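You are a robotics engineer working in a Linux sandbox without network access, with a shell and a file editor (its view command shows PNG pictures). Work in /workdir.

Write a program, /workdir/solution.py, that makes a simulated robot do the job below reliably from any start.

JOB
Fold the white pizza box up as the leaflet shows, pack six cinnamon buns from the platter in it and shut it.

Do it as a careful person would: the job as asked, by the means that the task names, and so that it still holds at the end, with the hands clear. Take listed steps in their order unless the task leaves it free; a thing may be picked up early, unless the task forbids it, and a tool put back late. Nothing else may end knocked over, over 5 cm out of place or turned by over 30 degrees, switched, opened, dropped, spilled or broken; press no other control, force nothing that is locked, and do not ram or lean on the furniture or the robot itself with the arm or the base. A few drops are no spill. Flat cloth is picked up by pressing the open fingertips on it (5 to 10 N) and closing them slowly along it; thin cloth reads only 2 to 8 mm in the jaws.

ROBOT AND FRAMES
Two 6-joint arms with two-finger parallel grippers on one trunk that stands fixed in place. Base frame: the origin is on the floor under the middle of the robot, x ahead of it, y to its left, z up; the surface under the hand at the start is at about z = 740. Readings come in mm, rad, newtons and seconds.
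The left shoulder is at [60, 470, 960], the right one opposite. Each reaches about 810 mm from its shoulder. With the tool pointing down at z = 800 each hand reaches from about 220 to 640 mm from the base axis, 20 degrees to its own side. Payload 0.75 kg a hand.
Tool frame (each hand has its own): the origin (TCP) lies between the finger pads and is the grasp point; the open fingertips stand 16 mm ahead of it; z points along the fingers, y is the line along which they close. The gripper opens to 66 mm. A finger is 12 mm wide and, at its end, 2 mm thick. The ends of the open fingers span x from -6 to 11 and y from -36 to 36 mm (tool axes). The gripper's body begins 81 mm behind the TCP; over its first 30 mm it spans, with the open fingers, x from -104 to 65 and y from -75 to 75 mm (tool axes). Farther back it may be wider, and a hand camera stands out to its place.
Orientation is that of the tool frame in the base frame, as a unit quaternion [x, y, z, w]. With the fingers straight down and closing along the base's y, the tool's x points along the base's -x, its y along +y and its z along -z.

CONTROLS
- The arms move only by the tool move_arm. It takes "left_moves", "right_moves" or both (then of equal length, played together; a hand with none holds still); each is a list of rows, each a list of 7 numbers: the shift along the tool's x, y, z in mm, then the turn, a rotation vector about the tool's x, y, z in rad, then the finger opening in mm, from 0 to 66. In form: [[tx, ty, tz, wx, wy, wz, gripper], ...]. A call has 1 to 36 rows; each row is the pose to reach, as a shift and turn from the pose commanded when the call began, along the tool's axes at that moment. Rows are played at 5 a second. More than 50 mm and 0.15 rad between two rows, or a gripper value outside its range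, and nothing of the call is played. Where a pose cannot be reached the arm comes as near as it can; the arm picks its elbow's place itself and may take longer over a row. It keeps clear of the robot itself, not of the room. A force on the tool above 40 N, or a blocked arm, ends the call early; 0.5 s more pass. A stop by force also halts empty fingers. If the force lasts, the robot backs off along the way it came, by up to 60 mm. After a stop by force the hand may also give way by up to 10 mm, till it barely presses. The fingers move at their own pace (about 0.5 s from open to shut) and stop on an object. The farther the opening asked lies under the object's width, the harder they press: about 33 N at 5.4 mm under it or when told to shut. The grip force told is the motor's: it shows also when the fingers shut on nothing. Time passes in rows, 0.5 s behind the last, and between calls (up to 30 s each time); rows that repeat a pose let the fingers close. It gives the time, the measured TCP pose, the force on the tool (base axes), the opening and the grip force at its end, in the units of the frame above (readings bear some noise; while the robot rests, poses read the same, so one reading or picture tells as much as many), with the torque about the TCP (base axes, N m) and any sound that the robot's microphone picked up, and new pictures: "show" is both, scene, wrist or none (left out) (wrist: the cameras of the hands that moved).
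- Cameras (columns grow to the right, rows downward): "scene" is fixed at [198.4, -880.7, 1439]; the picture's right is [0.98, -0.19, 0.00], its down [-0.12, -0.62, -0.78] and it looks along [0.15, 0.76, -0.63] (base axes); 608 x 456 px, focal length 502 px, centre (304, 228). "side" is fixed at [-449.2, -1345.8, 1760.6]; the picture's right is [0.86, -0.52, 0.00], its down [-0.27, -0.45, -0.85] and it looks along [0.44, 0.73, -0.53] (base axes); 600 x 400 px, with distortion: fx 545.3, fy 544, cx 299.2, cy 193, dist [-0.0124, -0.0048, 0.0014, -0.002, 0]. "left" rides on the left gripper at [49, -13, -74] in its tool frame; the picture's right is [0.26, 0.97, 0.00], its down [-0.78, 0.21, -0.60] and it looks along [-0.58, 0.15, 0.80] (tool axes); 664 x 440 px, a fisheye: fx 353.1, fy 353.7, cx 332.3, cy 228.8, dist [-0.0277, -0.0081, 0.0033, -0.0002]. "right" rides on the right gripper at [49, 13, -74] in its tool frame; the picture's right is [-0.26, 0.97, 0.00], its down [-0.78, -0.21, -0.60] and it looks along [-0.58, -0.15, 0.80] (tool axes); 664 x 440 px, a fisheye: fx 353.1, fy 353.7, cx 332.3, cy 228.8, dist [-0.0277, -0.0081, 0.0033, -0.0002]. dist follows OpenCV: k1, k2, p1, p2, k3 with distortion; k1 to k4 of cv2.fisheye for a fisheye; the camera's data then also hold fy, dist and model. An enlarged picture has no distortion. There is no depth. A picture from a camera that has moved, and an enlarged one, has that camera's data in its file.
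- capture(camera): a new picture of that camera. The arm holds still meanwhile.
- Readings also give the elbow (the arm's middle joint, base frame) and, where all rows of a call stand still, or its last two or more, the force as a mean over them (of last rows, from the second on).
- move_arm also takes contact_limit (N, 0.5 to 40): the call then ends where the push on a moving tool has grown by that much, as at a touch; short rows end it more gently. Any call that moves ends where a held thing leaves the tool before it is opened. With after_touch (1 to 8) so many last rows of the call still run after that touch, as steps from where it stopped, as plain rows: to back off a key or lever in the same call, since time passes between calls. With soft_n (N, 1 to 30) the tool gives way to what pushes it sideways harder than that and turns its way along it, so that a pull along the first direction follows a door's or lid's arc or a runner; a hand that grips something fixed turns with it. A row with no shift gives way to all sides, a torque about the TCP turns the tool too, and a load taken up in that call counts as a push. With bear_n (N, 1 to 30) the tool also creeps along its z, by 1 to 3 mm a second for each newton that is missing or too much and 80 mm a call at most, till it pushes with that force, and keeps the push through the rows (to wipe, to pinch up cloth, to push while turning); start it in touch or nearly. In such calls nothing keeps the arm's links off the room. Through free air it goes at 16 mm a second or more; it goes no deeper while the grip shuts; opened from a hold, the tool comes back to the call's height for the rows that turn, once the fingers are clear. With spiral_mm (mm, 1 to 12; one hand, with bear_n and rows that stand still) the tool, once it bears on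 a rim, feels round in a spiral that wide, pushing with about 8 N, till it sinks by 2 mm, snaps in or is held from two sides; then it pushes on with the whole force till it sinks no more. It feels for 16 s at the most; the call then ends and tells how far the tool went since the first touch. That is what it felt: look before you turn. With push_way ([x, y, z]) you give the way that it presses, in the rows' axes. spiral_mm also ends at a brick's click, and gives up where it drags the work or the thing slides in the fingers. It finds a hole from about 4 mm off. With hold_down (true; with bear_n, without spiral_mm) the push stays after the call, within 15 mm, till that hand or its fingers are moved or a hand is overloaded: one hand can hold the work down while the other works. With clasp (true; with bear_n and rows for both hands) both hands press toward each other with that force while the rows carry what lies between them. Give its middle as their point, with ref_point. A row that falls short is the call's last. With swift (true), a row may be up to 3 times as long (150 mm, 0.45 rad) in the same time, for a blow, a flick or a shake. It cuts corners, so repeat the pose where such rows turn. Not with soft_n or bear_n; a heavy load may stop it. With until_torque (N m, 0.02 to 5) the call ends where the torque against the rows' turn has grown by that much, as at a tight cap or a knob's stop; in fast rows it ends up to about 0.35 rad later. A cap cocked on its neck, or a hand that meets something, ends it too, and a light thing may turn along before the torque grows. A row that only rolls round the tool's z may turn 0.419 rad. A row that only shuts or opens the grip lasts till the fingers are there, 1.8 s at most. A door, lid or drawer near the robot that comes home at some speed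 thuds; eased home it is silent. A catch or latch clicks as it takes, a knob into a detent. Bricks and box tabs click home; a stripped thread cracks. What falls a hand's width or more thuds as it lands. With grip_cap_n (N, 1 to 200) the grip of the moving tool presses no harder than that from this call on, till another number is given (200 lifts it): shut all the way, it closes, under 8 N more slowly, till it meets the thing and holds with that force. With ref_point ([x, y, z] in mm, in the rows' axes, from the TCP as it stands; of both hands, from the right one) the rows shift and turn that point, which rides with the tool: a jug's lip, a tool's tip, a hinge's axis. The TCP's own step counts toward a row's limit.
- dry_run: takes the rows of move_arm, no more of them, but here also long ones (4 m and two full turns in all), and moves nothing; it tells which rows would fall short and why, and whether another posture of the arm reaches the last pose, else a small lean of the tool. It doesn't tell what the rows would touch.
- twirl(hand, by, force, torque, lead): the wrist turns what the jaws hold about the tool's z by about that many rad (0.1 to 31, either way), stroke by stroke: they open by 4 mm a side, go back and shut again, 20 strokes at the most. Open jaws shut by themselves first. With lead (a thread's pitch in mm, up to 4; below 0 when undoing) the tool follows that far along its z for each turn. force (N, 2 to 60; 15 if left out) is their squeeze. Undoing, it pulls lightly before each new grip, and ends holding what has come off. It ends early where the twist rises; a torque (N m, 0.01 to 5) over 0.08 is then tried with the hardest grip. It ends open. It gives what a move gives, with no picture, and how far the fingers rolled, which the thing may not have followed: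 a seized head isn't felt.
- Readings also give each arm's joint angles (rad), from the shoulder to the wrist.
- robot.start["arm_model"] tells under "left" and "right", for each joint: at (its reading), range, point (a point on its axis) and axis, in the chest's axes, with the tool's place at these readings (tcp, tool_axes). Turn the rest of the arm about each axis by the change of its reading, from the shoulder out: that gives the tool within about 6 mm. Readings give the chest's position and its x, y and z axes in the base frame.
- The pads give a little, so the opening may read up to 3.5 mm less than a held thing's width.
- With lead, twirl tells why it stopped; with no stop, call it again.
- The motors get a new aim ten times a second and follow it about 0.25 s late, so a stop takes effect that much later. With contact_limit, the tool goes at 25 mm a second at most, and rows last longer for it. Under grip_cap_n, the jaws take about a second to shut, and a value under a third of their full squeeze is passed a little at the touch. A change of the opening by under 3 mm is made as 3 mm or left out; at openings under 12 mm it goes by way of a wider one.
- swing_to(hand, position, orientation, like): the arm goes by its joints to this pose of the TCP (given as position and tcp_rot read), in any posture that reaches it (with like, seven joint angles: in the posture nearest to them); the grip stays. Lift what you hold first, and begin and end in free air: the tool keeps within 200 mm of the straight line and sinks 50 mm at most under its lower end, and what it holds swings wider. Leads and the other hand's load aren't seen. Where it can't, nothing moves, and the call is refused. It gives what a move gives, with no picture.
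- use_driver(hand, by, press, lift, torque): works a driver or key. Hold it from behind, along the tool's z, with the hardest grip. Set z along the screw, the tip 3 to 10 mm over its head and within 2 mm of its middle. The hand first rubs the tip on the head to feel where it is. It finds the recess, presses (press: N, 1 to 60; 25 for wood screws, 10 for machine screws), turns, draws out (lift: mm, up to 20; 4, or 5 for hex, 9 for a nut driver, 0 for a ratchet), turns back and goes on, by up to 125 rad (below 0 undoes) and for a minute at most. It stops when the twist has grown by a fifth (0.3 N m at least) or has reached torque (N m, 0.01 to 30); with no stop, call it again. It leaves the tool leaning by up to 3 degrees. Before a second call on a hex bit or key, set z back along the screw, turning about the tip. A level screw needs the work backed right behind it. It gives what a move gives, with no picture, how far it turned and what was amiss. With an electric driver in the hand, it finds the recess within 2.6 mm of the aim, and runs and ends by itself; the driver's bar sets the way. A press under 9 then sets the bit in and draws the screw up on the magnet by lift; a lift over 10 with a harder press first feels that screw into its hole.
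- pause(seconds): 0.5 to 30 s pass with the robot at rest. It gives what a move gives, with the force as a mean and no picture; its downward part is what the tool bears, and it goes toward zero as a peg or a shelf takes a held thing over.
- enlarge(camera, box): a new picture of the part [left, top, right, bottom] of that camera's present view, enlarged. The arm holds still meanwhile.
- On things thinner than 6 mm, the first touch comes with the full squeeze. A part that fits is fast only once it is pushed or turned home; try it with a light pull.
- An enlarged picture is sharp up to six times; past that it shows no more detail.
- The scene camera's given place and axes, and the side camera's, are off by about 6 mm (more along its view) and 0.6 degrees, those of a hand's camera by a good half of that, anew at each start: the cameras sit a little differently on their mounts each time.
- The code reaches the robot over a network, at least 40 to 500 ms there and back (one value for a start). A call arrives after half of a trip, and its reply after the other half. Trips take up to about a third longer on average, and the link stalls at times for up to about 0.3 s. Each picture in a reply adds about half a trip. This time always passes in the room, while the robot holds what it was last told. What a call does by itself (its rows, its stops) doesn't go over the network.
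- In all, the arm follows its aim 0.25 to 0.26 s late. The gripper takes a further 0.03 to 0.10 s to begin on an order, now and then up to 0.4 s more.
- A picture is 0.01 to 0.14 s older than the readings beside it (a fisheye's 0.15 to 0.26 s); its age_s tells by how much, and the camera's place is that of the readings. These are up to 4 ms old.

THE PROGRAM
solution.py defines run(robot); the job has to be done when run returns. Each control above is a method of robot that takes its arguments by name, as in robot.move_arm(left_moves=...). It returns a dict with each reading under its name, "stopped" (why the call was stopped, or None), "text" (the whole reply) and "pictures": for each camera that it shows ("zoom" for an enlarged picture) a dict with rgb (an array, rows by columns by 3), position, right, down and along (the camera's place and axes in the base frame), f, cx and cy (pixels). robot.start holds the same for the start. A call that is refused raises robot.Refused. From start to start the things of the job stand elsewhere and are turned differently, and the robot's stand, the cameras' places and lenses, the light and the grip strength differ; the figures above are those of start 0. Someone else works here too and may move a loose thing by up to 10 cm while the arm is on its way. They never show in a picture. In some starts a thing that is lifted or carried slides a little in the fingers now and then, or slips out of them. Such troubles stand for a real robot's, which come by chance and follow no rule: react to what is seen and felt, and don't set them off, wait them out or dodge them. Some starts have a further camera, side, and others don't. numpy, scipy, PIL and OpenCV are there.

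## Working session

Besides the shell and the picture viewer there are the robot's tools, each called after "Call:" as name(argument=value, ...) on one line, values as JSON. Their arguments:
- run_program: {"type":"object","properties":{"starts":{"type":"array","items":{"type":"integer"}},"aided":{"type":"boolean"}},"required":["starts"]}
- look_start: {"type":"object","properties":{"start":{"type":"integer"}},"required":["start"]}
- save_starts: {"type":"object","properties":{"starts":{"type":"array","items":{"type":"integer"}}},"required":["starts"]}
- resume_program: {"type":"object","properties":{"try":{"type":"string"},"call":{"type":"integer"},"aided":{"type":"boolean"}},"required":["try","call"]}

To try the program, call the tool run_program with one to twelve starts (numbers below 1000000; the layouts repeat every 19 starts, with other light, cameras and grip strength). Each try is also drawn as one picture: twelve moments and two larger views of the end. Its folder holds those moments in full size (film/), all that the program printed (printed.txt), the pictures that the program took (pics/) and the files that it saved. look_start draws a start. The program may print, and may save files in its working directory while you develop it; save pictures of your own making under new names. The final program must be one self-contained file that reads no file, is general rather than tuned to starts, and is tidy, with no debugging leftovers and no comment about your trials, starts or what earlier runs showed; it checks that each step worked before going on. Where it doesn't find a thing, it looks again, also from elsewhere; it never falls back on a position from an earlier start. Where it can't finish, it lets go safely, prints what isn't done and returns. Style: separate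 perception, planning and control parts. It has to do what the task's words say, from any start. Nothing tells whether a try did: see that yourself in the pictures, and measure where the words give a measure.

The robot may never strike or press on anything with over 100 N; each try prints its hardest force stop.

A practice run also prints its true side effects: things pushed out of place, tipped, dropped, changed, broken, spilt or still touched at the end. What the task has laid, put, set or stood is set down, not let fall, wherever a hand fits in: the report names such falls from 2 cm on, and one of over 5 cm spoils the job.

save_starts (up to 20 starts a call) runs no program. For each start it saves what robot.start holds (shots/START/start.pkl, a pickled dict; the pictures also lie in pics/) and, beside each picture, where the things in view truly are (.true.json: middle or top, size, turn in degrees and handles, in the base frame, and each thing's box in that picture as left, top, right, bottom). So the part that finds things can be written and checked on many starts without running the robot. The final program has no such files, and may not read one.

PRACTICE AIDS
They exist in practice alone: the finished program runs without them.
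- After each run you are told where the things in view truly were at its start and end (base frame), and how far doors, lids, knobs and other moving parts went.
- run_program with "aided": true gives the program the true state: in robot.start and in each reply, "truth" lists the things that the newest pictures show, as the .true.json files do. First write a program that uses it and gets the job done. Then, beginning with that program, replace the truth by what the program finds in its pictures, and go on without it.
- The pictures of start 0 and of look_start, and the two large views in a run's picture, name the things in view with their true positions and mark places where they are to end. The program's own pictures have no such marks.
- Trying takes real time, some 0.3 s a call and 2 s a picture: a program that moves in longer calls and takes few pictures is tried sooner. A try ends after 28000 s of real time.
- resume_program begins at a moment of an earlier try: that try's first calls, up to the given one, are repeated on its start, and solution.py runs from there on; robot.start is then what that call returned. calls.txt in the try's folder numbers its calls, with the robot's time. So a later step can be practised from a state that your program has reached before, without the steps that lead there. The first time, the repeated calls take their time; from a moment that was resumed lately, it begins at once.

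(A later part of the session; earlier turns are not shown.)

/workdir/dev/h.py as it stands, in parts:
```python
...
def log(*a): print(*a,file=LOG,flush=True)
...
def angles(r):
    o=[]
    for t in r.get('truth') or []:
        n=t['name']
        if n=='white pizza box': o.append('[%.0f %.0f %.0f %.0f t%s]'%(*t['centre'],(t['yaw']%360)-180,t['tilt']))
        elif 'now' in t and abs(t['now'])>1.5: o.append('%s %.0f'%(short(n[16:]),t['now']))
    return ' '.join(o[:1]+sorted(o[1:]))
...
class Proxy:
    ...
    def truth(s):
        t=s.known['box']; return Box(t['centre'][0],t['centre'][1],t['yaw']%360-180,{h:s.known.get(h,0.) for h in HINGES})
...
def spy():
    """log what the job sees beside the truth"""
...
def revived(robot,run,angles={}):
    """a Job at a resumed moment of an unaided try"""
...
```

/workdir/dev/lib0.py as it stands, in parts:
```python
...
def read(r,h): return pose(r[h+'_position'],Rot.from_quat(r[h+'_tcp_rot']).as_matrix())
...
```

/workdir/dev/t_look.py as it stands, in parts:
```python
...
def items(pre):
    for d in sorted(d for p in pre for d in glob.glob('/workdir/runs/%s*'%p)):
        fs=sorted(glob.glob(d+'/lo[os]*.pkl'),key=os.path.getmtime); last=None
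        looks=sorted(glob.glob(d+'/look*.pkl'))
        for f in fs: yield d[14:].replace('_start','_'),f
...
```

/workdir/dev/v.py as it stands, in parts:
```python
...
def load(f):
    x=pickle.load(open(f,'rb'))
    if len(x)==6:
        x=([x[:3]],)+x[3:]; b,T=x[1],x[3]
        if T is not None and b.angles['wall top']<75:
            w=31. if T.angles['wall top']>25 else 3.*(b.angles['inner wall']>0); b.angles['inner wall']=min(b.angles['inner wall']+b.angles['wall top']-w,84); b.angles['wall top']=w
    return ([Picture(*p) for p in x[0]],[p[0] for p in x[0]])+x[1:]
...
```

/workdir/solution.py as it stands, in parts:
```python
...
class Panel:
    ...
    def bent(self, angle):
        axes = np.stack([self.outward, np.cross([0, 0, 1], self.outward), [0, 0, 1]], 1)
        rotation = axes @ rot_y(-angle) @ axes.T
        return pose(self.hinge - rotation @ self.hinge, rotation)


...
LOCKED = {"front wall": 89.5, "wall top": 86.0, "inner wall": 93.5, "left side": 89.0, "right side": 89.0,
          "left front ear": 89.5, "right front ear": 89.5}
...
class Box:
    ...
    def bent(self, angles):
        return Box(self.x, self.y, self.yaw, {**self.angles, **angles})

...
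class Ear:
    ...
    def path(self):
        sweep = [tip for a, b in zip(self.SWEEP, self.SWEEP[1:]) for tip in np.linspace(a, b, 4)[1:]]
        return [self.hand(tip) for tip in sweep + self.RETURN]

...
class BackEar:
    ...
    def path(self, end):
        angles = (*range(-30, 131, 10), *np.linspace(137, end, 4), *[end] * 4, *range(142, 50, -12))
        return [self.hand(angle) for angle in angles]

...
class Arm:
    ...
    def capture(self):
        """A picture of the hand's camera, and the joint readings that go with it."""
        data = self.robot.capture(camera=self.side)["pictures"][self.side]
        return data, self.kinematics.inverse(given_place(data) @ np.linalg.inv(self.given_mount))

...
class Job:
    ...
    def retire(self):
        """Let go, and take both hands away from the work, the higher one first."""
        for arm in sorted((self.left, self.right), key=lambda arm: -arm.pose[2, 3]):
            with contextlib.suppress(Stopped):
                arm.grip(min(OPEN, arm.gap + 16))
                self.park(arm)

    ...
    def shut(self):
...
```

View /tmp/m2.png

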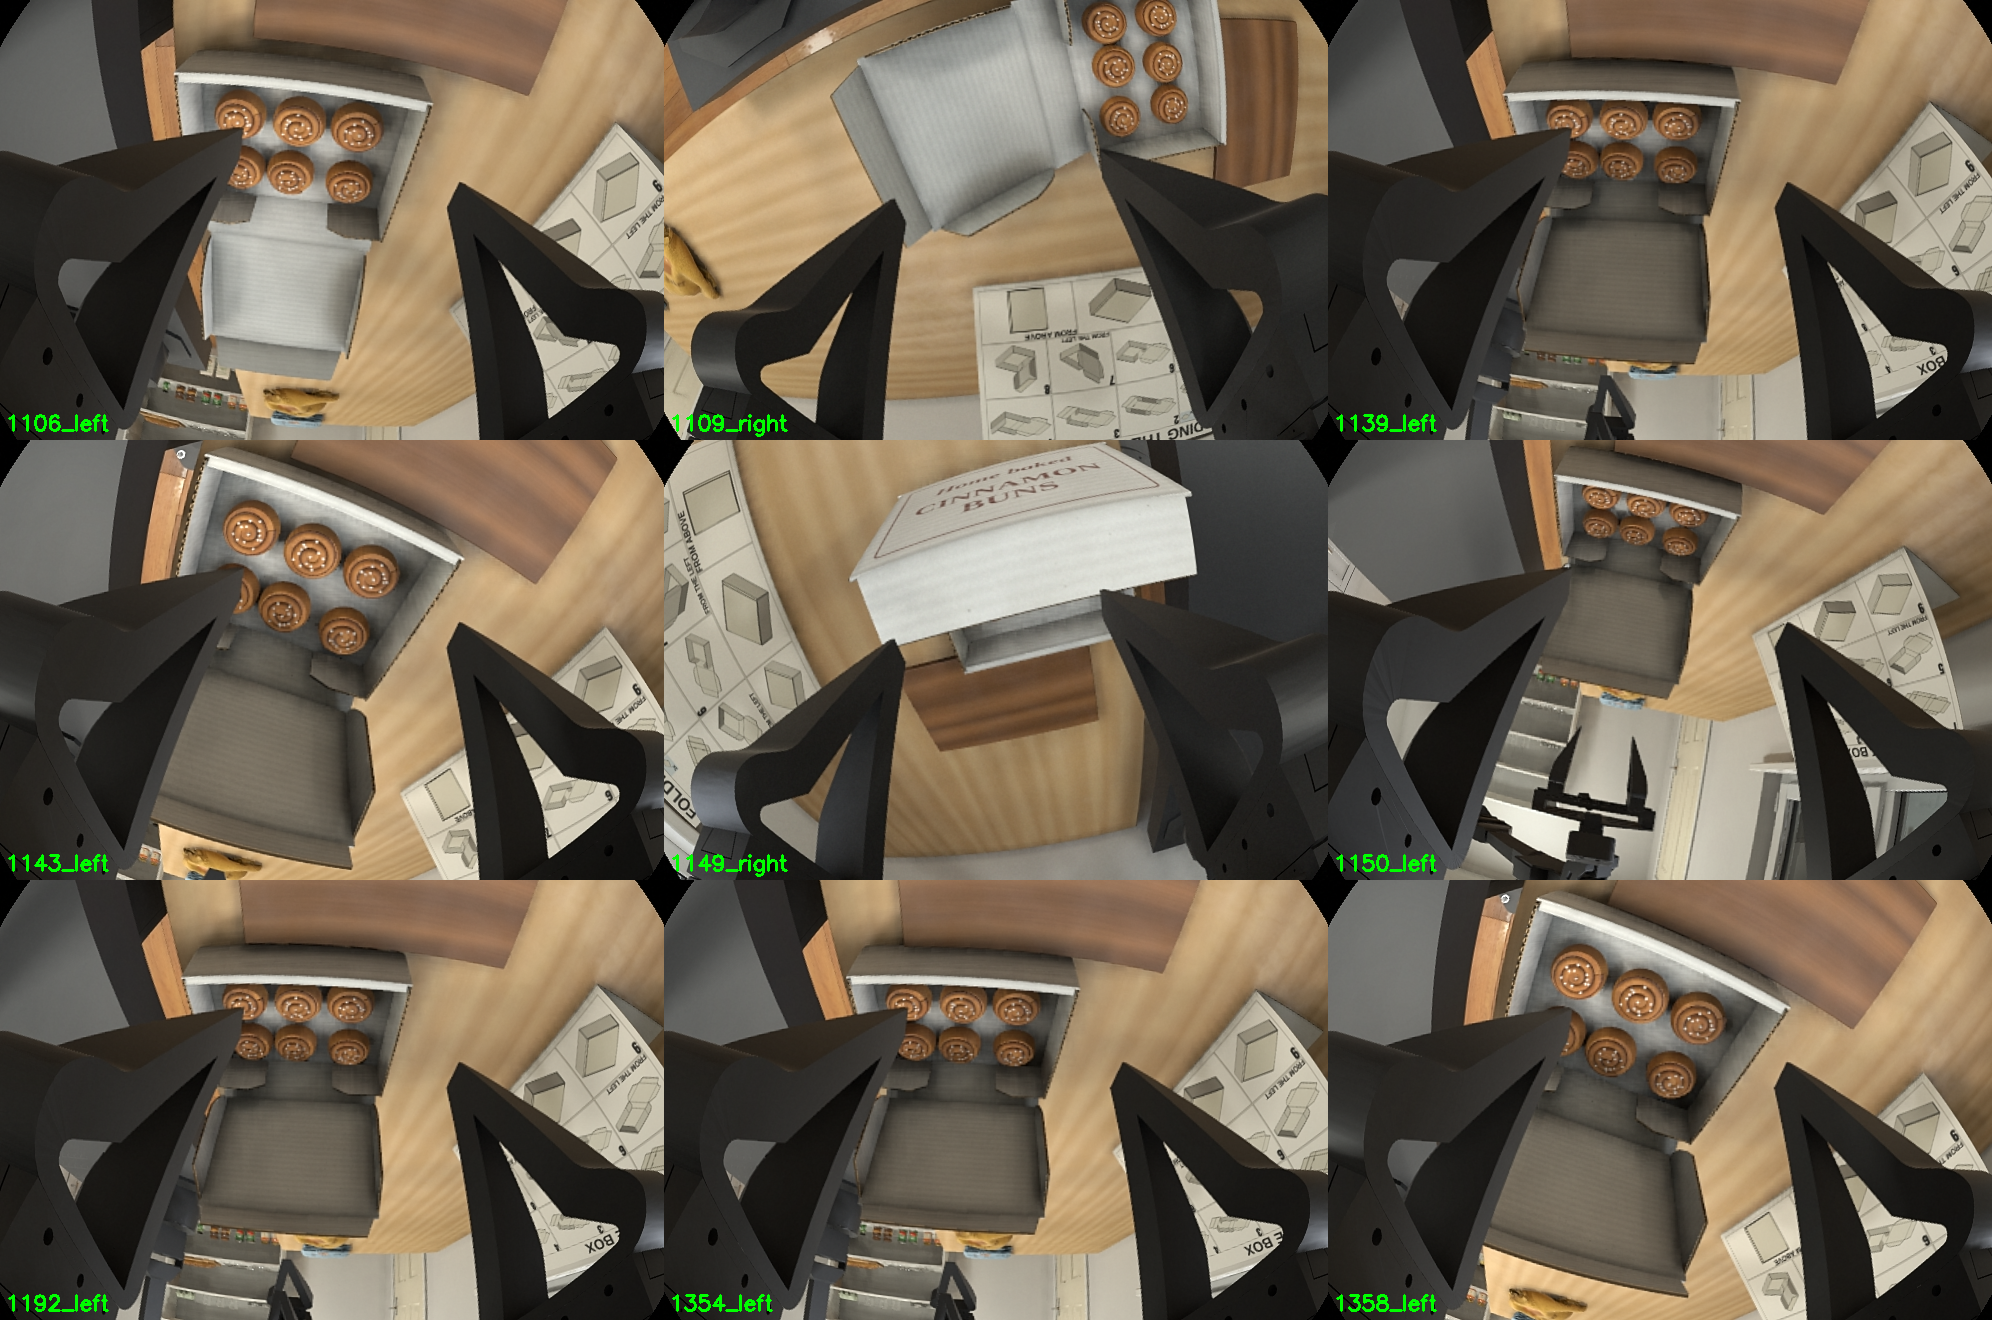

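```bash
cd /workdir && cat dev/x_shut81.py; grep -l "cal093\|cal%s" dev/*.py /tmp/*.py 2>/dev/null; cat dev/recal.py 2>/dev/null; sed -n 1,40p dev/h.py; cat runs/119_start314/pics/1109_right.json | head -c 900
```

```text
import sys; sys.path.insert(0,'/workdir/dev')
from h import *
spy()
def run(robot):
    t=robot.start['t']
    st0=pickle.load(open('/workdir/shots/81/start.pkl','rb'))
    robot.start.setdefault('pictures',{})
    for k,v in st0['pictures'].items(): robot.start['pictures'].setdefault(k,v)
    J=revived(robot,'093_start81'); R=J.robot
    R.capture(camera='scene'); R.capture(camera='left'); R.capture(camera='side')
    common={**LOCKED,'left lid wing':90.,'right lid wing':90.,'left back ear':87.,'right back ear':87.}
    J.box=R.truth().bent({**common,'back wall':26.,'lid':0.,'lid flap':46.}); J.frame=J.box.frame
    sabotage(['swing','go'])
    try:
        if t>1650:
            J.retire(); J.first_frames=J.frames_anew
        J.shut()
    except Exception: log(traceback.format_exc())
dev/h.py
dev/revive.py
"""dev harness: logging proxy + checkpoints around final.py"""
import sys,pickle,time,traceback,os
sys.path.insert(0,'/workdir/dev')
import final
from final import *
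np.set_printoptions(suppress=True,precision=1,linewidth=170)
LOG=open('log.txt','w')
def log(*a): print(*a,file=LOG,flush=True)
def short(n): return ''.join(w[0] for w in n.split())
def angles(r):
    o=[]
    for t in r.get('truth') or []:
        n=t['name']
        if n=='white pizza box': o.append('[%.0f %.0f %.0f %.0f t%s]'%(*t['centre'],(t['yaw']%360)-180,t['tilt']))
        elif 'now' in t and abs(t['now'])>1.5: o.append('%s %.0f'%(short(n[16:]),t['now']))
    return ' '.join(o[:1]+sorted(o[1:]))
def show(b): return None if b is None else '[%.1f %.1f %.1f] '%(b.x,b.y,b.yaw)+' '.join(sorted('%s %.0f'%(short(n),a) for n,a in b.angles.items() if abs(a)>1.5))
class Proxy:
    verbose=False
    def __init__(s,robot,n=0):
        Proxy.me=s;s._r=robot;s.n=n;s.start=robot.start;s.Refused=robot.Refused;s.last=robot.start;s.known={};s.note(robot.start)
    def note(s,r):
        s.last=r; s.t=r.get('t',getattr(s,'t',0))
        for t in r.get('truth') or []:
            if t['name']=='white pizza box': s.known['box']=t
            elif 'now' in t: s.known[t['name'][16:]]=t['now']
    def truth(s):
        t=s.known['box']; return Box(t['centre'][0],t['centre'][1],t['yaw']%360-180,{h:s.known.get(h,0.) for h in HINGES})
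    def __getattr__(s,k):
        f=getattr(s._r,k)
        def g(**kw):
            s.n+=1; r=f(**kw); s.note(r)
            snd=[l for l in r['text'].split('\n') if 'ound' in l or 'heard' in l]
            oor=[str(x)+':'+str(r[x])[:160] for x in r if 'reach' in x]
            if oor: log('  OOR',s.n,*oor)
            if k=='move_arm' and (s.verbose or r['stopped'] or snd):
                h='left' if 'left_moves' in kw else 'right'
                log('  .',s.n,h[0],'t%.0f'%r['t'],'F%.0f,%.0f,%.0f'%tuple(r[h+'_force']),'g',r[h+'_finger_gap'],r[h+'_grasp_force'],(r['stopped'] or '')[:100],snd or '',angles(r))
            return r
        return g
{"position": [235.4, -240.6, 1140.6], "right": [0.2767, 0.9603, -0.0359], "down": [0.7785, -0.2021, 0.5942], "along": [0.5633, -0.1924, -0.8035], "f": 353.1, "cx": 332.3, "cy": 228.8, "fy": 353.7, "dist": [-0.0277, -0.0081, 0.0033, -0.0002], "model": "fisheye", "age_s": 0.18}
```

Call:
save_starts(starts=[314])

```text
shots/314: start.pkl, pics/000_scene.true.json, pics/000_right.true.json, pics/000_left.true.json, pics/000_side.true.json
```

```bash
cd /workdir && cat dev/revive.py; (time timeout 500 python3 dev/revive.py 119_start314) 2>&1 | tail -20; ls dev/ck | grep cal
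```

```text
"""calibration of an unaided try, from its saved pictures: python3 dev/revive.py 093_start81 -> dev/ck/cal093_start81.pkl"""
import sys,glob,json,pickle,re; sys.path.insert(0,'/workdir/dev')
from final import *
from PIL import Image
def data(f):
    d=json.load(open(f[:-3]+'json')); d={k:np.array(v) if isinstance(v,list) else v for k,v in d.items()}; d['rgb']=np.array(Image.open(f).convert('RGB')); return d
def revive(run):
    fs=sorted(glob.glob('/workdir/runs/%s/pics/*.png'%run),key=lambda f:int(re.search(r'pics/(\d+)',f)[1]))
    st=pickle.load(open('/workdir/shots/%s/start.pkl'%run.split('start')[1],'rb'))
    class R: start=st
    J=Job(R); pick=lambda n:[data(f) for f in fs if f.endswith(n+'.png')][1:] 
    fs=fs[:30]; right,left=pick('right'),pick('left')
    shot=lambda A,d:(d,A.kinematics.inverse(given_place(d)@np.linalg.inv(A.given_mount)))
    ps=[Picture(d) for d in pick('scene')+pick('side')]+[J.right.picture(*shot(J.right,right[0]))]
    J.box=max((find_blank(p,J.box) for p in ps),key=lambda f:f[1])[0]
    shots={J.left:[shot(J.left,d) for d in left[:7]],J.right:[shot(J.right,d) for d in right[1:8]]}
    print(run,J.calibrate_on(shots),J.box.x,J.box.y,J.box.yaw,np.degrees(J.left.offsets).round(1),np.degrees(J.right.offsets).round(1))
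    room=Room(standing_things([A.picture(*s) for A in shots for s in shots[A]],J.box),find_platter(J.left.picture(*shot(J.left,left[7]))))
    pickle.dump(({A.side:(A.offsets,A.mount) for A in shots},room),open('/workdir/dev/ck/cal%s.pkl'%run,'wb'))
if __name__=='__main__':
    for r in sys.argv[1:]: revive(r)
119_start314 True 457.0091333132312 -236.4102276369916 9.125939988099098 [ 0.8 -0.4  0.2  0.5  2.6  1.2] [ 0.3 -0.3  0.3  1.2 -1.8 -0.5]

real	0m21.235s
user	0m21.100s
sys	0m0.174s
cal093_start81.pkl
cal119_start314.pkl
```

```bash
cd /workdir && cat > dev/x_shut314.py <<'EOF'
import sys; sys.path.insert(0,'/workdir/dev')
from h import *
spy()
def run(robot):
    t=robot.start['t']
    st0=pickle.load(open('/workdir/shots/314/start.pkl','rb'))
    robot.start.setdefault('pictures',{})
    for k,v in st0['pictures'].items(): robot.start['pictures'].setdefault(k,v)
    J=revived(robot,'119_start314'); R=J.robot
    for c in ('scene','left','side','right'): log(c,angles(R.capture(camera=c)))
    common={**LOCKED,'left lid wing':90.,'right lid wing':90.,'left back ear':90.,'right back ear':90.,'back wall':26.,'lid':0.,'lid flap':42.}
    J.box=R.truth().bent({**common,**{k:v for k,v in R.known.items() if k in common}}); J.frame=J.box.frame
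    try:
        if t>1700:
            J.retire(); J.first_frames=J.frames_anew
        J.shut()
    except Exception: log(traceback.format_exc())
EOF
cp dev/x_shut314.py solution.py
```

```text
(no output)
```

Call:
resume_program(try="119_start314", call=1040, aided=true)

```text
start 314: the program ran to its end; ended at 2139 s after 251 calls; force stops 2, the hardest at 45 N; side effects: none; picture: runs/121_start314/film.png
truly, at the start (base frame, mm): white pizza box middle [454.0, -242.0, 741.0], turned -172.0 degrees; cinnamon bun middle [320.0, 58.0, 762.0], turned 157.0 degrees; white pizza box inside top [454.0, -244.0, 743.0], turned -172.0 degrees; cinnamon bun middle [320.0, 142.0, 762.0], turned 90.0 degrees; cinnamon bun middle [490.0, 142.0, 762.0], turned -2.0 degrees; cinnamon bun middle [405.0, 142.0, 762.0], turned -136.0 degrees; cinnamon bun middle [490.0, 58.0, 762.0], turned 65.0 degrees; cinnamon bun middle [405.0, 58.0, 762.0], turned -69.0 degrees; white pizza box right front ear middle [311.0, -148.0, 741.0], turned to -0.0 degrees (shut 90.0, open 0.0); white pizza box right side middle [327.0, -260.0, 741.0], turned to 0.0 degrees (shut 90.0, open 0.0); platter middle [405.0, 100.0, 745.0], turned -90.0 degrees; white pizza box front wall middle [438.0, -130.0, 741.0], turned to -0.0 degrees (shut 90.0, open 0.0); white pizza box wall top middle [433.0, -100.0, 741.0], turned to -0.0 degrees (shut 90.0, open 0.0); white pizza box inner wall middle [429.0, -71.0, 741.0], turned to -0.0 degrees (shut 90.0, open 0.0); white pizza box right back ear middle [343.0, -371.0, 741.0], turned to 0.0 degrees (shut 90.0, open 0.0); white pizza box back wall middle [470.0, -354.0, 741.0], turned to -0.0 degrees (shut 90.0, open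 0.0)
truly, at the end (base frame, mm): white pizza box middle [330.0, -73.0, 741.0], turned 180.0 degrees; cinnamon bun middle [390.0, -116.0, 755.0], turned 135.0 degrees; white pizza box inside top [330.0, -75.0, 743.0], turned 180.0 degrees; cinnamon bun middle [272.0, -114.0, 755.0], turned 179.0 degrees; cinnamon bun middle [325.0, -114.0, 755.0], turned -157.0 degrees; cinnamon bun middle [385.0, -47.0, 755.0], turned -65.0 degrees; cinnamon bun middle [271.0, -47.0, 755.0], turned -84.0 degrees; cinnamon bun middle [329.0, -48.0, 755.0], turned 63.0 degrees; white pizza box lid flap middle [330.0, -146.0, 956.0], turned to 41.9 degrees (shut 90.0, open 0.0); white pizza box lid middle [329.0, -179.0, 862.0], turned to 51.1 degrees (shut 90.0, open 0.0); white pizza box wall top middle [331.0, 11.0, 795.0], turned to 81.6 degrees (shut 90.0, open 0.0); white pizza box left lid wing middle [425.0, -159.0, 862.0], turned to 93.0 degrees (shut 90.0, open 0.0); white pizza box right lid wing middle [232.0, -157.0, 862.0], turned to 89.6 degrees (shut 90.0, open 0.0); white pizza box inner wall middle [331.0, 7.0, 769.0], turned to 97.5 degrees (shut 90.0, open 0.0); white pizza box front wall middle [331.0, 14.0, 768.0], turned to 89.5 degrees (shut 90.0, open 0.0); white pizza box left side middle [432.0, -74.0, 768.0], turned to 89.1 degrees (shut 90.0, open 0.0)
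truly, parts that move: white pizza box right front ear turns from 90 (shut) to 0 (open) degrees: -0 at the start, -13.9 to 94.6 on the way, 89.6 at the end; white pizza box right side turns from 90 (shut) to 0 (open) degrees: 0 at the start, 0 to 139.9 on the way, 89 at the end; white pizza box front wall turns from 90 (shut) to 0 (open) degrees: -0 at the start, -0.1 to 90.9 on the way, 89.5 at the end; white pizza box wall top turns from 90 (shut) to 0 (open) degrees: -0 at the start, -0.6 to 84.2 on the way, 81.6 at the end; white pizza box inner wall turns from 90 (shut) to 0 (open) degrees: -0 at the start, -0 to 153.7 on the way, 97.5 at the end; white pizza box right back ear turns from 90 (shut) to 0 (open) degrees: 0 at the start, -13.9 to 97.2 on the way, 89.8 at the end; white pizza box back wall turns from 90 (shut) to 0 (open) degrees: -0 at the start, -0.1 to 90.8 on the way, 90.2 at the end; white pizza box left side turns from 90 (shut) to 0 (open) degrees: 0 at the start, 0 to 142.4 on the way, 89.1 at the end
```

```bash
cd /workdir && cp dev/final_118.py solution.py; head -5 runs/120_start314/log.txt; sed -n '5,$p' runs/120_start314/log.txt | cut -c1-160 | head -70
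```

```text
head: cannot open 'runs/120_start314/log.txt' for reading: No such file or directory
sed: can't read runs/120_start314/log.txt: No such file or directory
```

```bash
cd /workdir; cmp solution.py dev/final_118.py && echo "solution.py = final_118"; cut -c1-170 runs/121_start314/log.txt | head -64
```

```text
solution.py = final_118
scene [324 -88 741 0 t0] fw 90 iw 96 lf 41 lfe 90 rbe 86 rfe 90 rs 89 wt 83
left [324 -88 741 0 t0] fw 90 iw 96 lf 41 lfe 90 rbe 86 rfe 90 rs 89 wt 83
side [324 -88 741 0 t0] fw 90 iw 96 lf 41 lfe 90 rbe 86 rfe 90 rs 89 wt 83
right [324 -88 741 0 t0] fw 90 iw 96 lf 41 lfe 90 ls 89 rbe 86 rs 89 wt 83
look 8 l t1684 [324 -88 0] d1,3,1 z0.7 a-0.0,-0.0 
look 11 r t1689 [324 -88 0] d1,4,1 z0.5 a0.0,0.0 
    lead 24 to 118,175 L 118,175 118,175 R -36,87 -84,47 F0,-5 y-86 yaw0 bw 90 l 56 lf 41 t0
  swing_over None l t1715 e4,-1,-1 F0,0,-5 g 0.0 19.3 [324 -86 741 0 t0] bw 90 l 56 lbe 90 lf 41 llw 94 ls 89 rbe 90 rlw 90
  backstop uvh 2,-86,46 r t1712 e2,1,0 F-2,-6,5 g 62.4 1.7 [324 -88 741 0 t0] bw 90 fw 90 iw 96 l 57 lbe 90 lf 41 rfe 91 wt 83
    lead 25 to 74,152 L 74,154 41,184 R -37,87 -85,47 F8,1 y-85 yaw0 bw 90 l 56 lf 41 t0
    lead 26 to 72,126 L 72,126 39,156 R -37,87 -85,47 F8,4 y-85 yaw0 bw 90 l 63 lf 50 t0
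  bend_flap 126.3429375023615 l t1719 e3,-0,-0 F-4,8,4 g 44.5 0.6 [324 -85 741 0 t0] bw 90 iw 96 l 63 lbe 90 lf 50 llw 94 rbe 90 wt 83
    lead 27 to 72,100 L 72,101 39,131 R -37,87 -85,47 F4,6 y-85 yaw0 bw 89 l 76 lf 42 t0
    lead 28 to 72,82 L 74,82 51,103 R -37,87 -85,47 F4,6 y-85 yaw0 bw 87 l 84 lf 42 t0
    lead 29 to 72,66 L 77,66 53,88 R -36,87 -84,47 F8,7 y-86 yaw0 bw 87 l 90 lf 27 t0
    lead 30 to 74,66 L 72,69 43,80 R -37,87 -85,47 F11,2 y-85 yaw0 bw 90 l 86 lf 32 t0
    lead 31 to 46,77 L 100,57 46,76 R -37,87 -85,47 F-12,-4 y-85 yaw0 bw 90 l 86 lf 35 t0
  tuck True l t1727 e0,0,-1 F6,-12,-4 g 57.7 0.1 [324 -85 741 0 t0] bw 90 fw 90 iw 96 l 86 lbe 91 lf 35 rbe 91 wt 83
    lead 32 to 48,67 L 102,50 48,70 R -37,87 -85,47 F2,11 y-85 yaw0 bw 90 l 86 lf 43 t0
    lead 33 to 50,62 L 102,50 48,70 R -37,87 -85,47 F0,16 y-85 yaw0 bw 90 l 86 lf 44 t0
    lead 36 to 50,58 L 101,50 47,70 R -60,192 -107,153 F4,19 y-85 yaw0 bw 91 l 85 lf 48 t0
    lead 37 to 50,58 L 101,50 48,70 R -60,192 -107,153 F8,19 y-85 yaw0 bw 91 l 85 lf 48 t0
    lead 38 to 50,58 L 101,49 48,70 R -60,192 -107,153 F1,23 y-85 yaw0 bw 91 l 85 lf 48 t0
    lead 39 to 50,58 L 101,49 48,70 R -60,192 -107,153 F7,25 y-85 yaw0 bw 91 l 85 lf 48 t0
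  press_home None l t1738 e1,0,2 F-0,0,-5 g 57.7 0.1 [325 -85 741 0 t0] fw 90 iw 96 l 85 lf 45 llw 94 rfe 90 rlw 90 wt 83
   LOST 50
is_shut False 27+0 [325 -85 741 0 t0] fw 90 iw 96 l 48 lf 42 llw 94 rfe 90 rlw 90 wt 83
likeliest 56 d1,3 49/49 48/48 42/42
    lead 75 to 118,175 L 118,174 118,174 R -41,84 -84,47 F0,-6 y-82 yaw1 bw 89 l 58 lf 42 t0
  swing_over None l t1811 e0,0,-2 F0,0,-6 g 0.0 20.1 [324 -82 741 1 t0] bw 89 l 58 lbe 90 lf 42 llw 94 ls 89 rbe 90 rlw 90
  backstop uvh 1,-87,48 r t1808 e1,-0,1 F-2,-6,6 g 56.8 0.9 [325 -85 741 0 t0] bw 90 fw 90 iw 96 l 57 lbe 90 lf 42 rbe 90 wt 83
    lead 76 to 74,152 L 75,154 43,183 R -41,84 -84,47 F8,1 y-82 yaw1 bw 89 l 58 lf 42 t0
    lead 78 to 72,126 L 72,125 39,154 R -42,84 -85,47 F8,3 y-81 yaw0 bw 88 l 66 lf 43 t0
  bend_flap 126.3429375023615 l t1816 e-1,0,-2 F-5,8,3 g 43.8 0.1 [324 -81 741 0 t0] bw 88 iw 96 l 66 lbe 90 lf 43 llw 94 rbe 90 wt 83
    lead 79 to 72,100 L 71,101 38,131 R -42,84 -85,47 F2,5 y-81 yaw1 bw 87 l 77 lf 42 t0
    lead 80 to 72,82 L 71,82 49,102 R -42,84 -85,47 F1,4 y-81 yaw0 bw 88 l 83 lf 42 t0
    lead 81 to 72,66 L 70,68 48,88 R -42,84 -85,47 F2,6 y-81 yaw0 bw 89 l 87 lf 36 t0
    lead 82 to 74,66 L 68,68 40,79 R -42,84 -85,47 F11,2 y-81 yaw0 bw 90 l 86 lf 33 t0
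    lead 83 to 46,77 L 95,58 41,78 R -44,84 -87,47 F-10,-3 y-79 yaw0 bw 90 l 86 lf 34 t0
  tuck True l t1823 e-0,-3,0 F6,-10,-3 g 57.8 0.1 [325 -79 741 0 t0] bw 90 fw 90 iw 96 l 86 lbe 91 lf 34 rbe 91 wt 83
    lead 84 to 48,67 L 97,54 43,75 R -44,84 -87,47 F-0,16 y-79 yaw0 bw 90 l 86 lf 42 t0
  press_home None l t1824 e-0,-2,7 F0,-0,16 g 58.0 0.4 [325 -79 741 0 t0] bw 90 fw 91 iw 96 l 86 lbe 91 lf 42 rbe 91 wt 83
   LOST 90
   LOST 94
is_shut False 49+48 [325 -79 741 0 t0] fw 90 iw 97 l 50 lf 41 llw 93 ls 89 rlw 90 wt 83
likeliest 100 d0,3 50/49 49/50 41/41
    lead 120 to 118,175 L 121,175 121,175 R -42,86 -85,50 F1,-6 y-76 yaw0 bw 87 l 58 lf 41 t0
  swing_over None l t1899 e1,1,0 F0,1,-6 g 0.0 19.5 [325 -76 741 0 t0] bw 87 l 58 lbe 90 lf 41 llw 93 ls 89 rbe 89 rlw 90
  backstop uvh 3,-87,50 r t1896 e3,0,3 F-4,-6,3 g 56.2 0.5 [325 -79 741 0 t0] bw 90 fw 90 iw 97 l 57 lbe 90 lf 41 rbe 90 wt 83
    lead 121 to 74,152 L 75,152 42,181 R -42,86 -85,50 F7,2 y-76 yaw0 bw 87 l 58 lf 41 t0
    lead 124 to 72,126 L 73,128 40,158 R -43,86 -86,50 F6,4 y-75 yaw0 bw 86 l 67 lf 44 t0
  bend_flap 126.3429375023615 l t1904 e-0,0,1 F-6,6,4 g 44.4 0.1 [325 -75 741 0 t0] bw 86 iw 97 l 67 lbe 89 lf 44 llw 93 rbe 89 wt 83
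    lead 125 to 72,100 L 71,101 38,131 R -43,86 -86,50 F-0,5 y-75 yaw0 bw 86 l 78 lf 42 t0
    lead 126 to 72,82 L 75,82 52,103 R -42,86 -85,50 F2,5 y-76 yaw0 bw 87 l 84 lf 42 t0
    lead 127 to 72,66 L 77,67 54,88 R -41,86 -84,50 F4,7 y-77 yaw0 bw 87 l 89 lf 31 t0
    lead 128 to 74,66 L 73,69 45,80 R -41,86 -84,50 F11,2 y-77 yaw0 bw 89 l 87 lf 32 t0
    lead 129 to 46,77 L 104,58 49,78 R -41,86 -84,50 F-11,-4 y-77 yaw0 bw 89 l 85 lf 35 t0
  tuck True l t1912 e-1,2,0 F6,-11,-4 g 58.4 0.0 [326 -77 741 0 t0] bw 89 fw 90 iw 97 l 85 lbe 90 lf 35 rbe 90 wt 83
    lead 130 to 48,67 L 108,47 53,67 R -41,86 -84,50 F-1,6 y-77 yaw0 bw 90 l 86 lf 42 t0
    lead 131 to 50,62 L 108,46 53,66 R -41,86 -84,50 F1,8 y-77 yaw0 bw 90 l 85 lf 45 t0
    lead 134 to 50,58 L 107,46 52,66 R -66,192 -109,156 F9,14 y-77 yaw0 bw 90 l 86 lf 45 t0
    lead 135 to 50,58 L 106,45 52,66 R -66,192 -109,156 F2,14 y-77 yaw0 bw 90 l 86 lf 46 t0
    lead 136 to 50,58 L 106,45 52,66 R -66,192 -109,156 F1,16 y-77 yaw0 bw 90 l 85 lf 46 t0
    lead 137 to 50,58 L 106,45 52,66 R -66,192 -109,156 F-1,20 y-77 yaw0 bw 90 l 85 lf 46 t0
```

```bash
cd /workdir; cat > /tmp/bf.py <<'EOF'
import glob,re
for f in sorted(glob.glob('runs/*/log.txt')):
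    if int(f[5:8])<92: continue
    L=open(f).read().split('\n'); o=[]; pre=''
    for i,l in enumerate(L):
        if l.startswith('CKPT flap') : pre+=' folded '+''.join(re.findall(r' lf (-?\d+)',' '.join(L[i-3:i+1]))[-1:])
        if 'to 118,175' in l:
            a=re.search(r' l (\d+) lf (-?\d+)',l)
            nx=[x for x in L[i+1:i+12] if re.search(r'to 7\d,12\d ',x)]
            if nx: b=re.search(r' l (\d+) lf (-?\d+)',nx[0]); o.append('%s>%s(l+%d)'%(a[2],b[2],int(b[1])-int(a[1])))
    if o: print(f[5:-8],pre,*o)
EOF
python3 /tmp/bf.py; awk '/^class Crease/,/^class Ear/' src/c_planning.py; grep -n "^FLAP\|^WINGS\|^SIDES\|^ROLL\|^FRONT_WALL" -A2 src/c_planning.py;  awk '/^class Pinch/,/^def /' src/d_control.py
```

```text
110_start203  folded 66 56>79(l+1) 67>79(l+0)
110_start205  folded 45 14>25(l+11) 15>16(l+7) 23>23(l+7) 23>23(l+7)
110_start206  folded 47 -1>-1(l+0) -5>-5(l+0) -5>-5(l+-1) -6>-6(l+-1)
110_start207  folded 44 42>67(l+4) 46>58(l+4)
110_start211  folded 46 13>14(l+8) 22>22(l+8) 22>22(l+9) 22>22(l+6)
110_start212  folded 46 43>77(l+3)
110_start213  folded 44 43>77(l+3)
110_start214  folded 46 43>78(l+3)
110_start215  folded 44 42>76(l+4)
110_start216  folded 45 41>77(l+3)
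110_start217  folded 45 42>80(l+3)
111_start204  folded 44 42>70(l+4)
111_start205  folded 44 47>54(l+9)
111_start206  folded 46 54>78(l+4)
111_start218  folded 56 47>81(l+2)
111_start219  folded 45 45>74(l+1)
111_start221  folded 44 40>74(l+2)
111_start222  folded 59 52>80(l+1)
111_start224  folded 45 42>76(l+2)
111_start225  folded 47 48>80(l+3)
113_start223  47>82(l+3)
114_start223  40>74(l+3)
115_start223  40>68(l+3) 42>46(l+7)
116_start223  48>78(l+2)
117_start223  40>76(l+4) 42>52(l+8) 49>78(l+2)
121_start314  41>50(l+7) 42>43(l+8) 41>44(l+9) 42>43(l+7) 42>44(l+6)
class Crease:
    """A crease that is worked with one fingertip on the card beside it and the other on the flap's edge.

    Card springs back, so a flap is raised in several goes and at last folded over to `overfold`
    and, if `pressed`, pressed down there.
    """

    def __init__(self, name, middle, inward, length, goal, overfold=None, pressed=False, flip=False, panels=(),
                 insets=(7, 14), tilt=54):
        self.name, self.length, self.goal, self.overfold, self.pressed = name, length, goal, overfold, pressed
        self.frame, self.panels = pose([*middle, CARD], rot_z(inward)), [name, *panels]
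        self.insets, self.tilt = insets, tilt
        self.rotation, self.inner_finger = rot_z(-90 if flip else 90) @ DOWN, 0.5 if flip else -0.5

    def angle(self, box):
        return box.angles[self.name] + (box.angles["wall top"] if self.name == "inner wall" else 0)

    def overhang(self, box):
        """How far beyond the crease the flap reaches."""
        return -carry(np.linalg.inv(box.frame @ self.frame), box.corners(self.panels))[:, 0].min()

    def hand(self, inset, tilt, gap, height=0.0, lean=0.0):
        rotation = rot_y(tilt) @ self.rotation @ rot_y(np.interp(tilt, (6, 26), (0, lean)))
        return tool_pose(self.frame, [inset, 0, height], rotation, self.inner_finger * gap)

    def side_lean(self, arm, frame, inset):
        """The least lean along the crease that keeps the wrist bent while the hand rocks."""
        def pitch(lean):
            least = min(arm.kinematics.inverse(frame @ self.hand(inset, tilt, 40, 0, lean))[4] for tilt in range(0, 55, 3))
            return min(least, Kinematics.LEAST_PITCH)

        return max((0, 6, -6, 12, -12, 18, -18), key=pitch)

    def tilt_of(self, tool):
        inward = self.frame[:3, :3].T @ tool[:3, 1] * self.inner_finger
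        return np.degrees(np.arctan2(-inward[2], inward[0]))

    def key_poses(self):
        return [self.hand(7, -2.5, OPEN), self.hand(7, self.tilt, 55), self.hand(self.length - 5, 40, 30)]


SIDES = [Crease("left side", (HALF_WIDTH, 0), 180, WALL, 82, 148, pressed=True, flip=True),
         Crease("right side", (-HALF_WIDTH, 0), 0, WALL, 82, 148, pressed=True)]
ROLL = Crease("inner wall", (-16, 147), -90, 50.5, 84, 160, insets=(2, 2))
FRONT_WALL = Crease("front wall", (-16, HALF_DEPTH), -90, 61, 13, panels=["wall top", "inner wall"], tilt=45)
WINGS = [Crease("left lid wing", (LID_HALF_WIDTH, -236), 180, 45.2, 86, 172, flip=True),
         Crease("right lid wing", (-LID_HALF_WIDTH, -236), 0, 45.2, 86, 172)]
FLAP = Crease("lid flap", (-16, LID_HINGE - LID_DEPTH), 90, 45, 33, flip=True)      # its spring holds the lid shut


class Ear:
90:SIDES = [Crease("left side", (HALF_WIDTH, 0), 180, WALL, 82, 148, pressed=True, flip=True),
91-         Crease("right side", (-HALF_WIDTH, 0), 0, WALL, 82, 148, pressed=True)]
92:ROLL = Crease("inner wall", (-16, 147), -90, 50.5, 84, 160, insets=(2, 2))
93:FRONT_WALL = Crease("front wall", (-16, HALF_DEPTH), -90, 61, 13, panels=["wall top", "inner wall"], tilt=45)
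94:WINGS = [Crease("left lid wing", (LID_HALF_WIDTH, -236), 180, 45.2, 86, 172, flip=True),
95-         Crease("right lid wing", (-LID_HALF_WIDTH, -236), 0, 45.2, 86, 172)]
96:FLAP = Crease("lid flap", (-16, LID_HINGE - LID_DEPTH), 90, 45, 33, flip=True)      # its spring holds the lid shut
97-
98-
class Pinch:
    """One go at a crease: the hand rocks about the fingertip that presses beside it, and the other lifts the flap."""

    def __init__(self, arm, frame, crease, box):
        self.arm, self.frame, self.crease = arm, frame, crease
        self.angle, self.overhang = crease.angle(box), crease.overhang(box)
        self.flat, self.folds_over = self.angle < 14, self.angle > 50 and crease.overfold is not None
        if self.folds_over:
            self.inset = min(crease.length - 5, 61 - self.overhang)
        else:
            self.inset = min(crease.insets[not self.flat], 62 - self.overhang)
        self.tilt = -np.degrees(2.7 / (self.inset + crease.length)) if self.flat else -2.0
        self.gap, self.lean = min(OPEN, self.inset + self.overhang + 6), crease.side_lean(arm, frame, self.inset)

    def hand(self, tilt, gap):
        return self.frame @ self.crease.hand(self.inset, tilt, gap, 0, self.lean)

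    def rock(self, *stages, squeeze=None, push=PRESS, **options):
        """Each stage is (tilt, gap, most degrees to a row). The fingers answer sooner than the arm, so they wait a row."""
        rows = [(self.tilt, self.gap)]
        for tilt, gap, pace in stages:
            count = int(np.ceil(max(1, abs(tilt - rows[-1][0]) / pace, abs(gap - rows[-1][1]) / 5)))
            rows += list(np.linspace(rows[-1], (tilt, gap), count + 1)[1:])
        self.tilt, self.gap = rows[-1]
        grips = [gap for _, gap in rows] if squeeze is None else squeeze
        self.arm.play([self.hand(*row) for row in rows[1:] + rows[-1:]], grips, push, **options)

    def raise_flap(self):
        span = self.inset + self.overhang
        squeeze = span - 24 if self.flat else 0
        self.rock((self.tilt, span + 0.5, 1), grip_cap_n=12 if self.flat else 8)
        if self.flat:
            self.arm.grip(squeeze)
            gap = self.arm.gap
            if gap > squeeze + 6:
                self.rock((1, gap, 0.7), (6, gap, 1.2), (16, gap, 2), squeeze=squeeze)
        else:
            self.rock((self.tilt, span - 2.5, 1), (self.tilt, span - 2.5, 1), squeeze=squeeze)
            self.rock((16, self.arm.gap, 3), squeeze=squeeze)
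        for tilt in (28, 41, min(self.crease.tilt, 54 - abs(self.lean) / 4 if self.angle < 28 else 48)):
            if self.arm.gap < (max(self.gap - 8, squeeze + 4) if squeeze else 5):
                return
            self.rock((tilt, self.arm.gap, 3), squeeze=squeeze)

    def fold_over(self):
        slope, tilt = 180 - self.crease.overfold, 42
        gap = (self.inset * sin(slope) + CARD / 2) / sin(slope + tilt)
        self.rock((20, min(self.gap, self.inset + 12), 6), (tilt, gap, 6), grip_cap_n=25)
        if self.crease.pressed and self.inset > 38:
            lift = np.array([2, 5, 8, 8, 8, 4, 0])
            poses = [self.frame @ self.crease.hand(self.inset - k * cos(tilt), tilt, gap - k, k * 0.3, self.lean) for k in lift]
            self.arm.play(poses, gap - lift, np.outer(1 + lift / 11, PRESS))

    def let_go(self):
        self.tilt, self.gap = self.crease.tilt_of(np.linalg.inv(self.frame) @ self.arm.pose), self.arm.gap
        self.rock((max(self.tilt - 8, -1.5), min(OPEN, self.gap + 6), 6), (-1.5, OPEN, 7), push=(0, 0, -15))

    def run(self):
        touch_down(self.arm, self.hand(self.tilt, self.gap), self.gap)
        with contextlib.suppress(Stopped):
            self.fold_over() if self.folds_over else self.raise_flap()
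        self.let_go()


def sweep_ear(arm, frame, ear):
```

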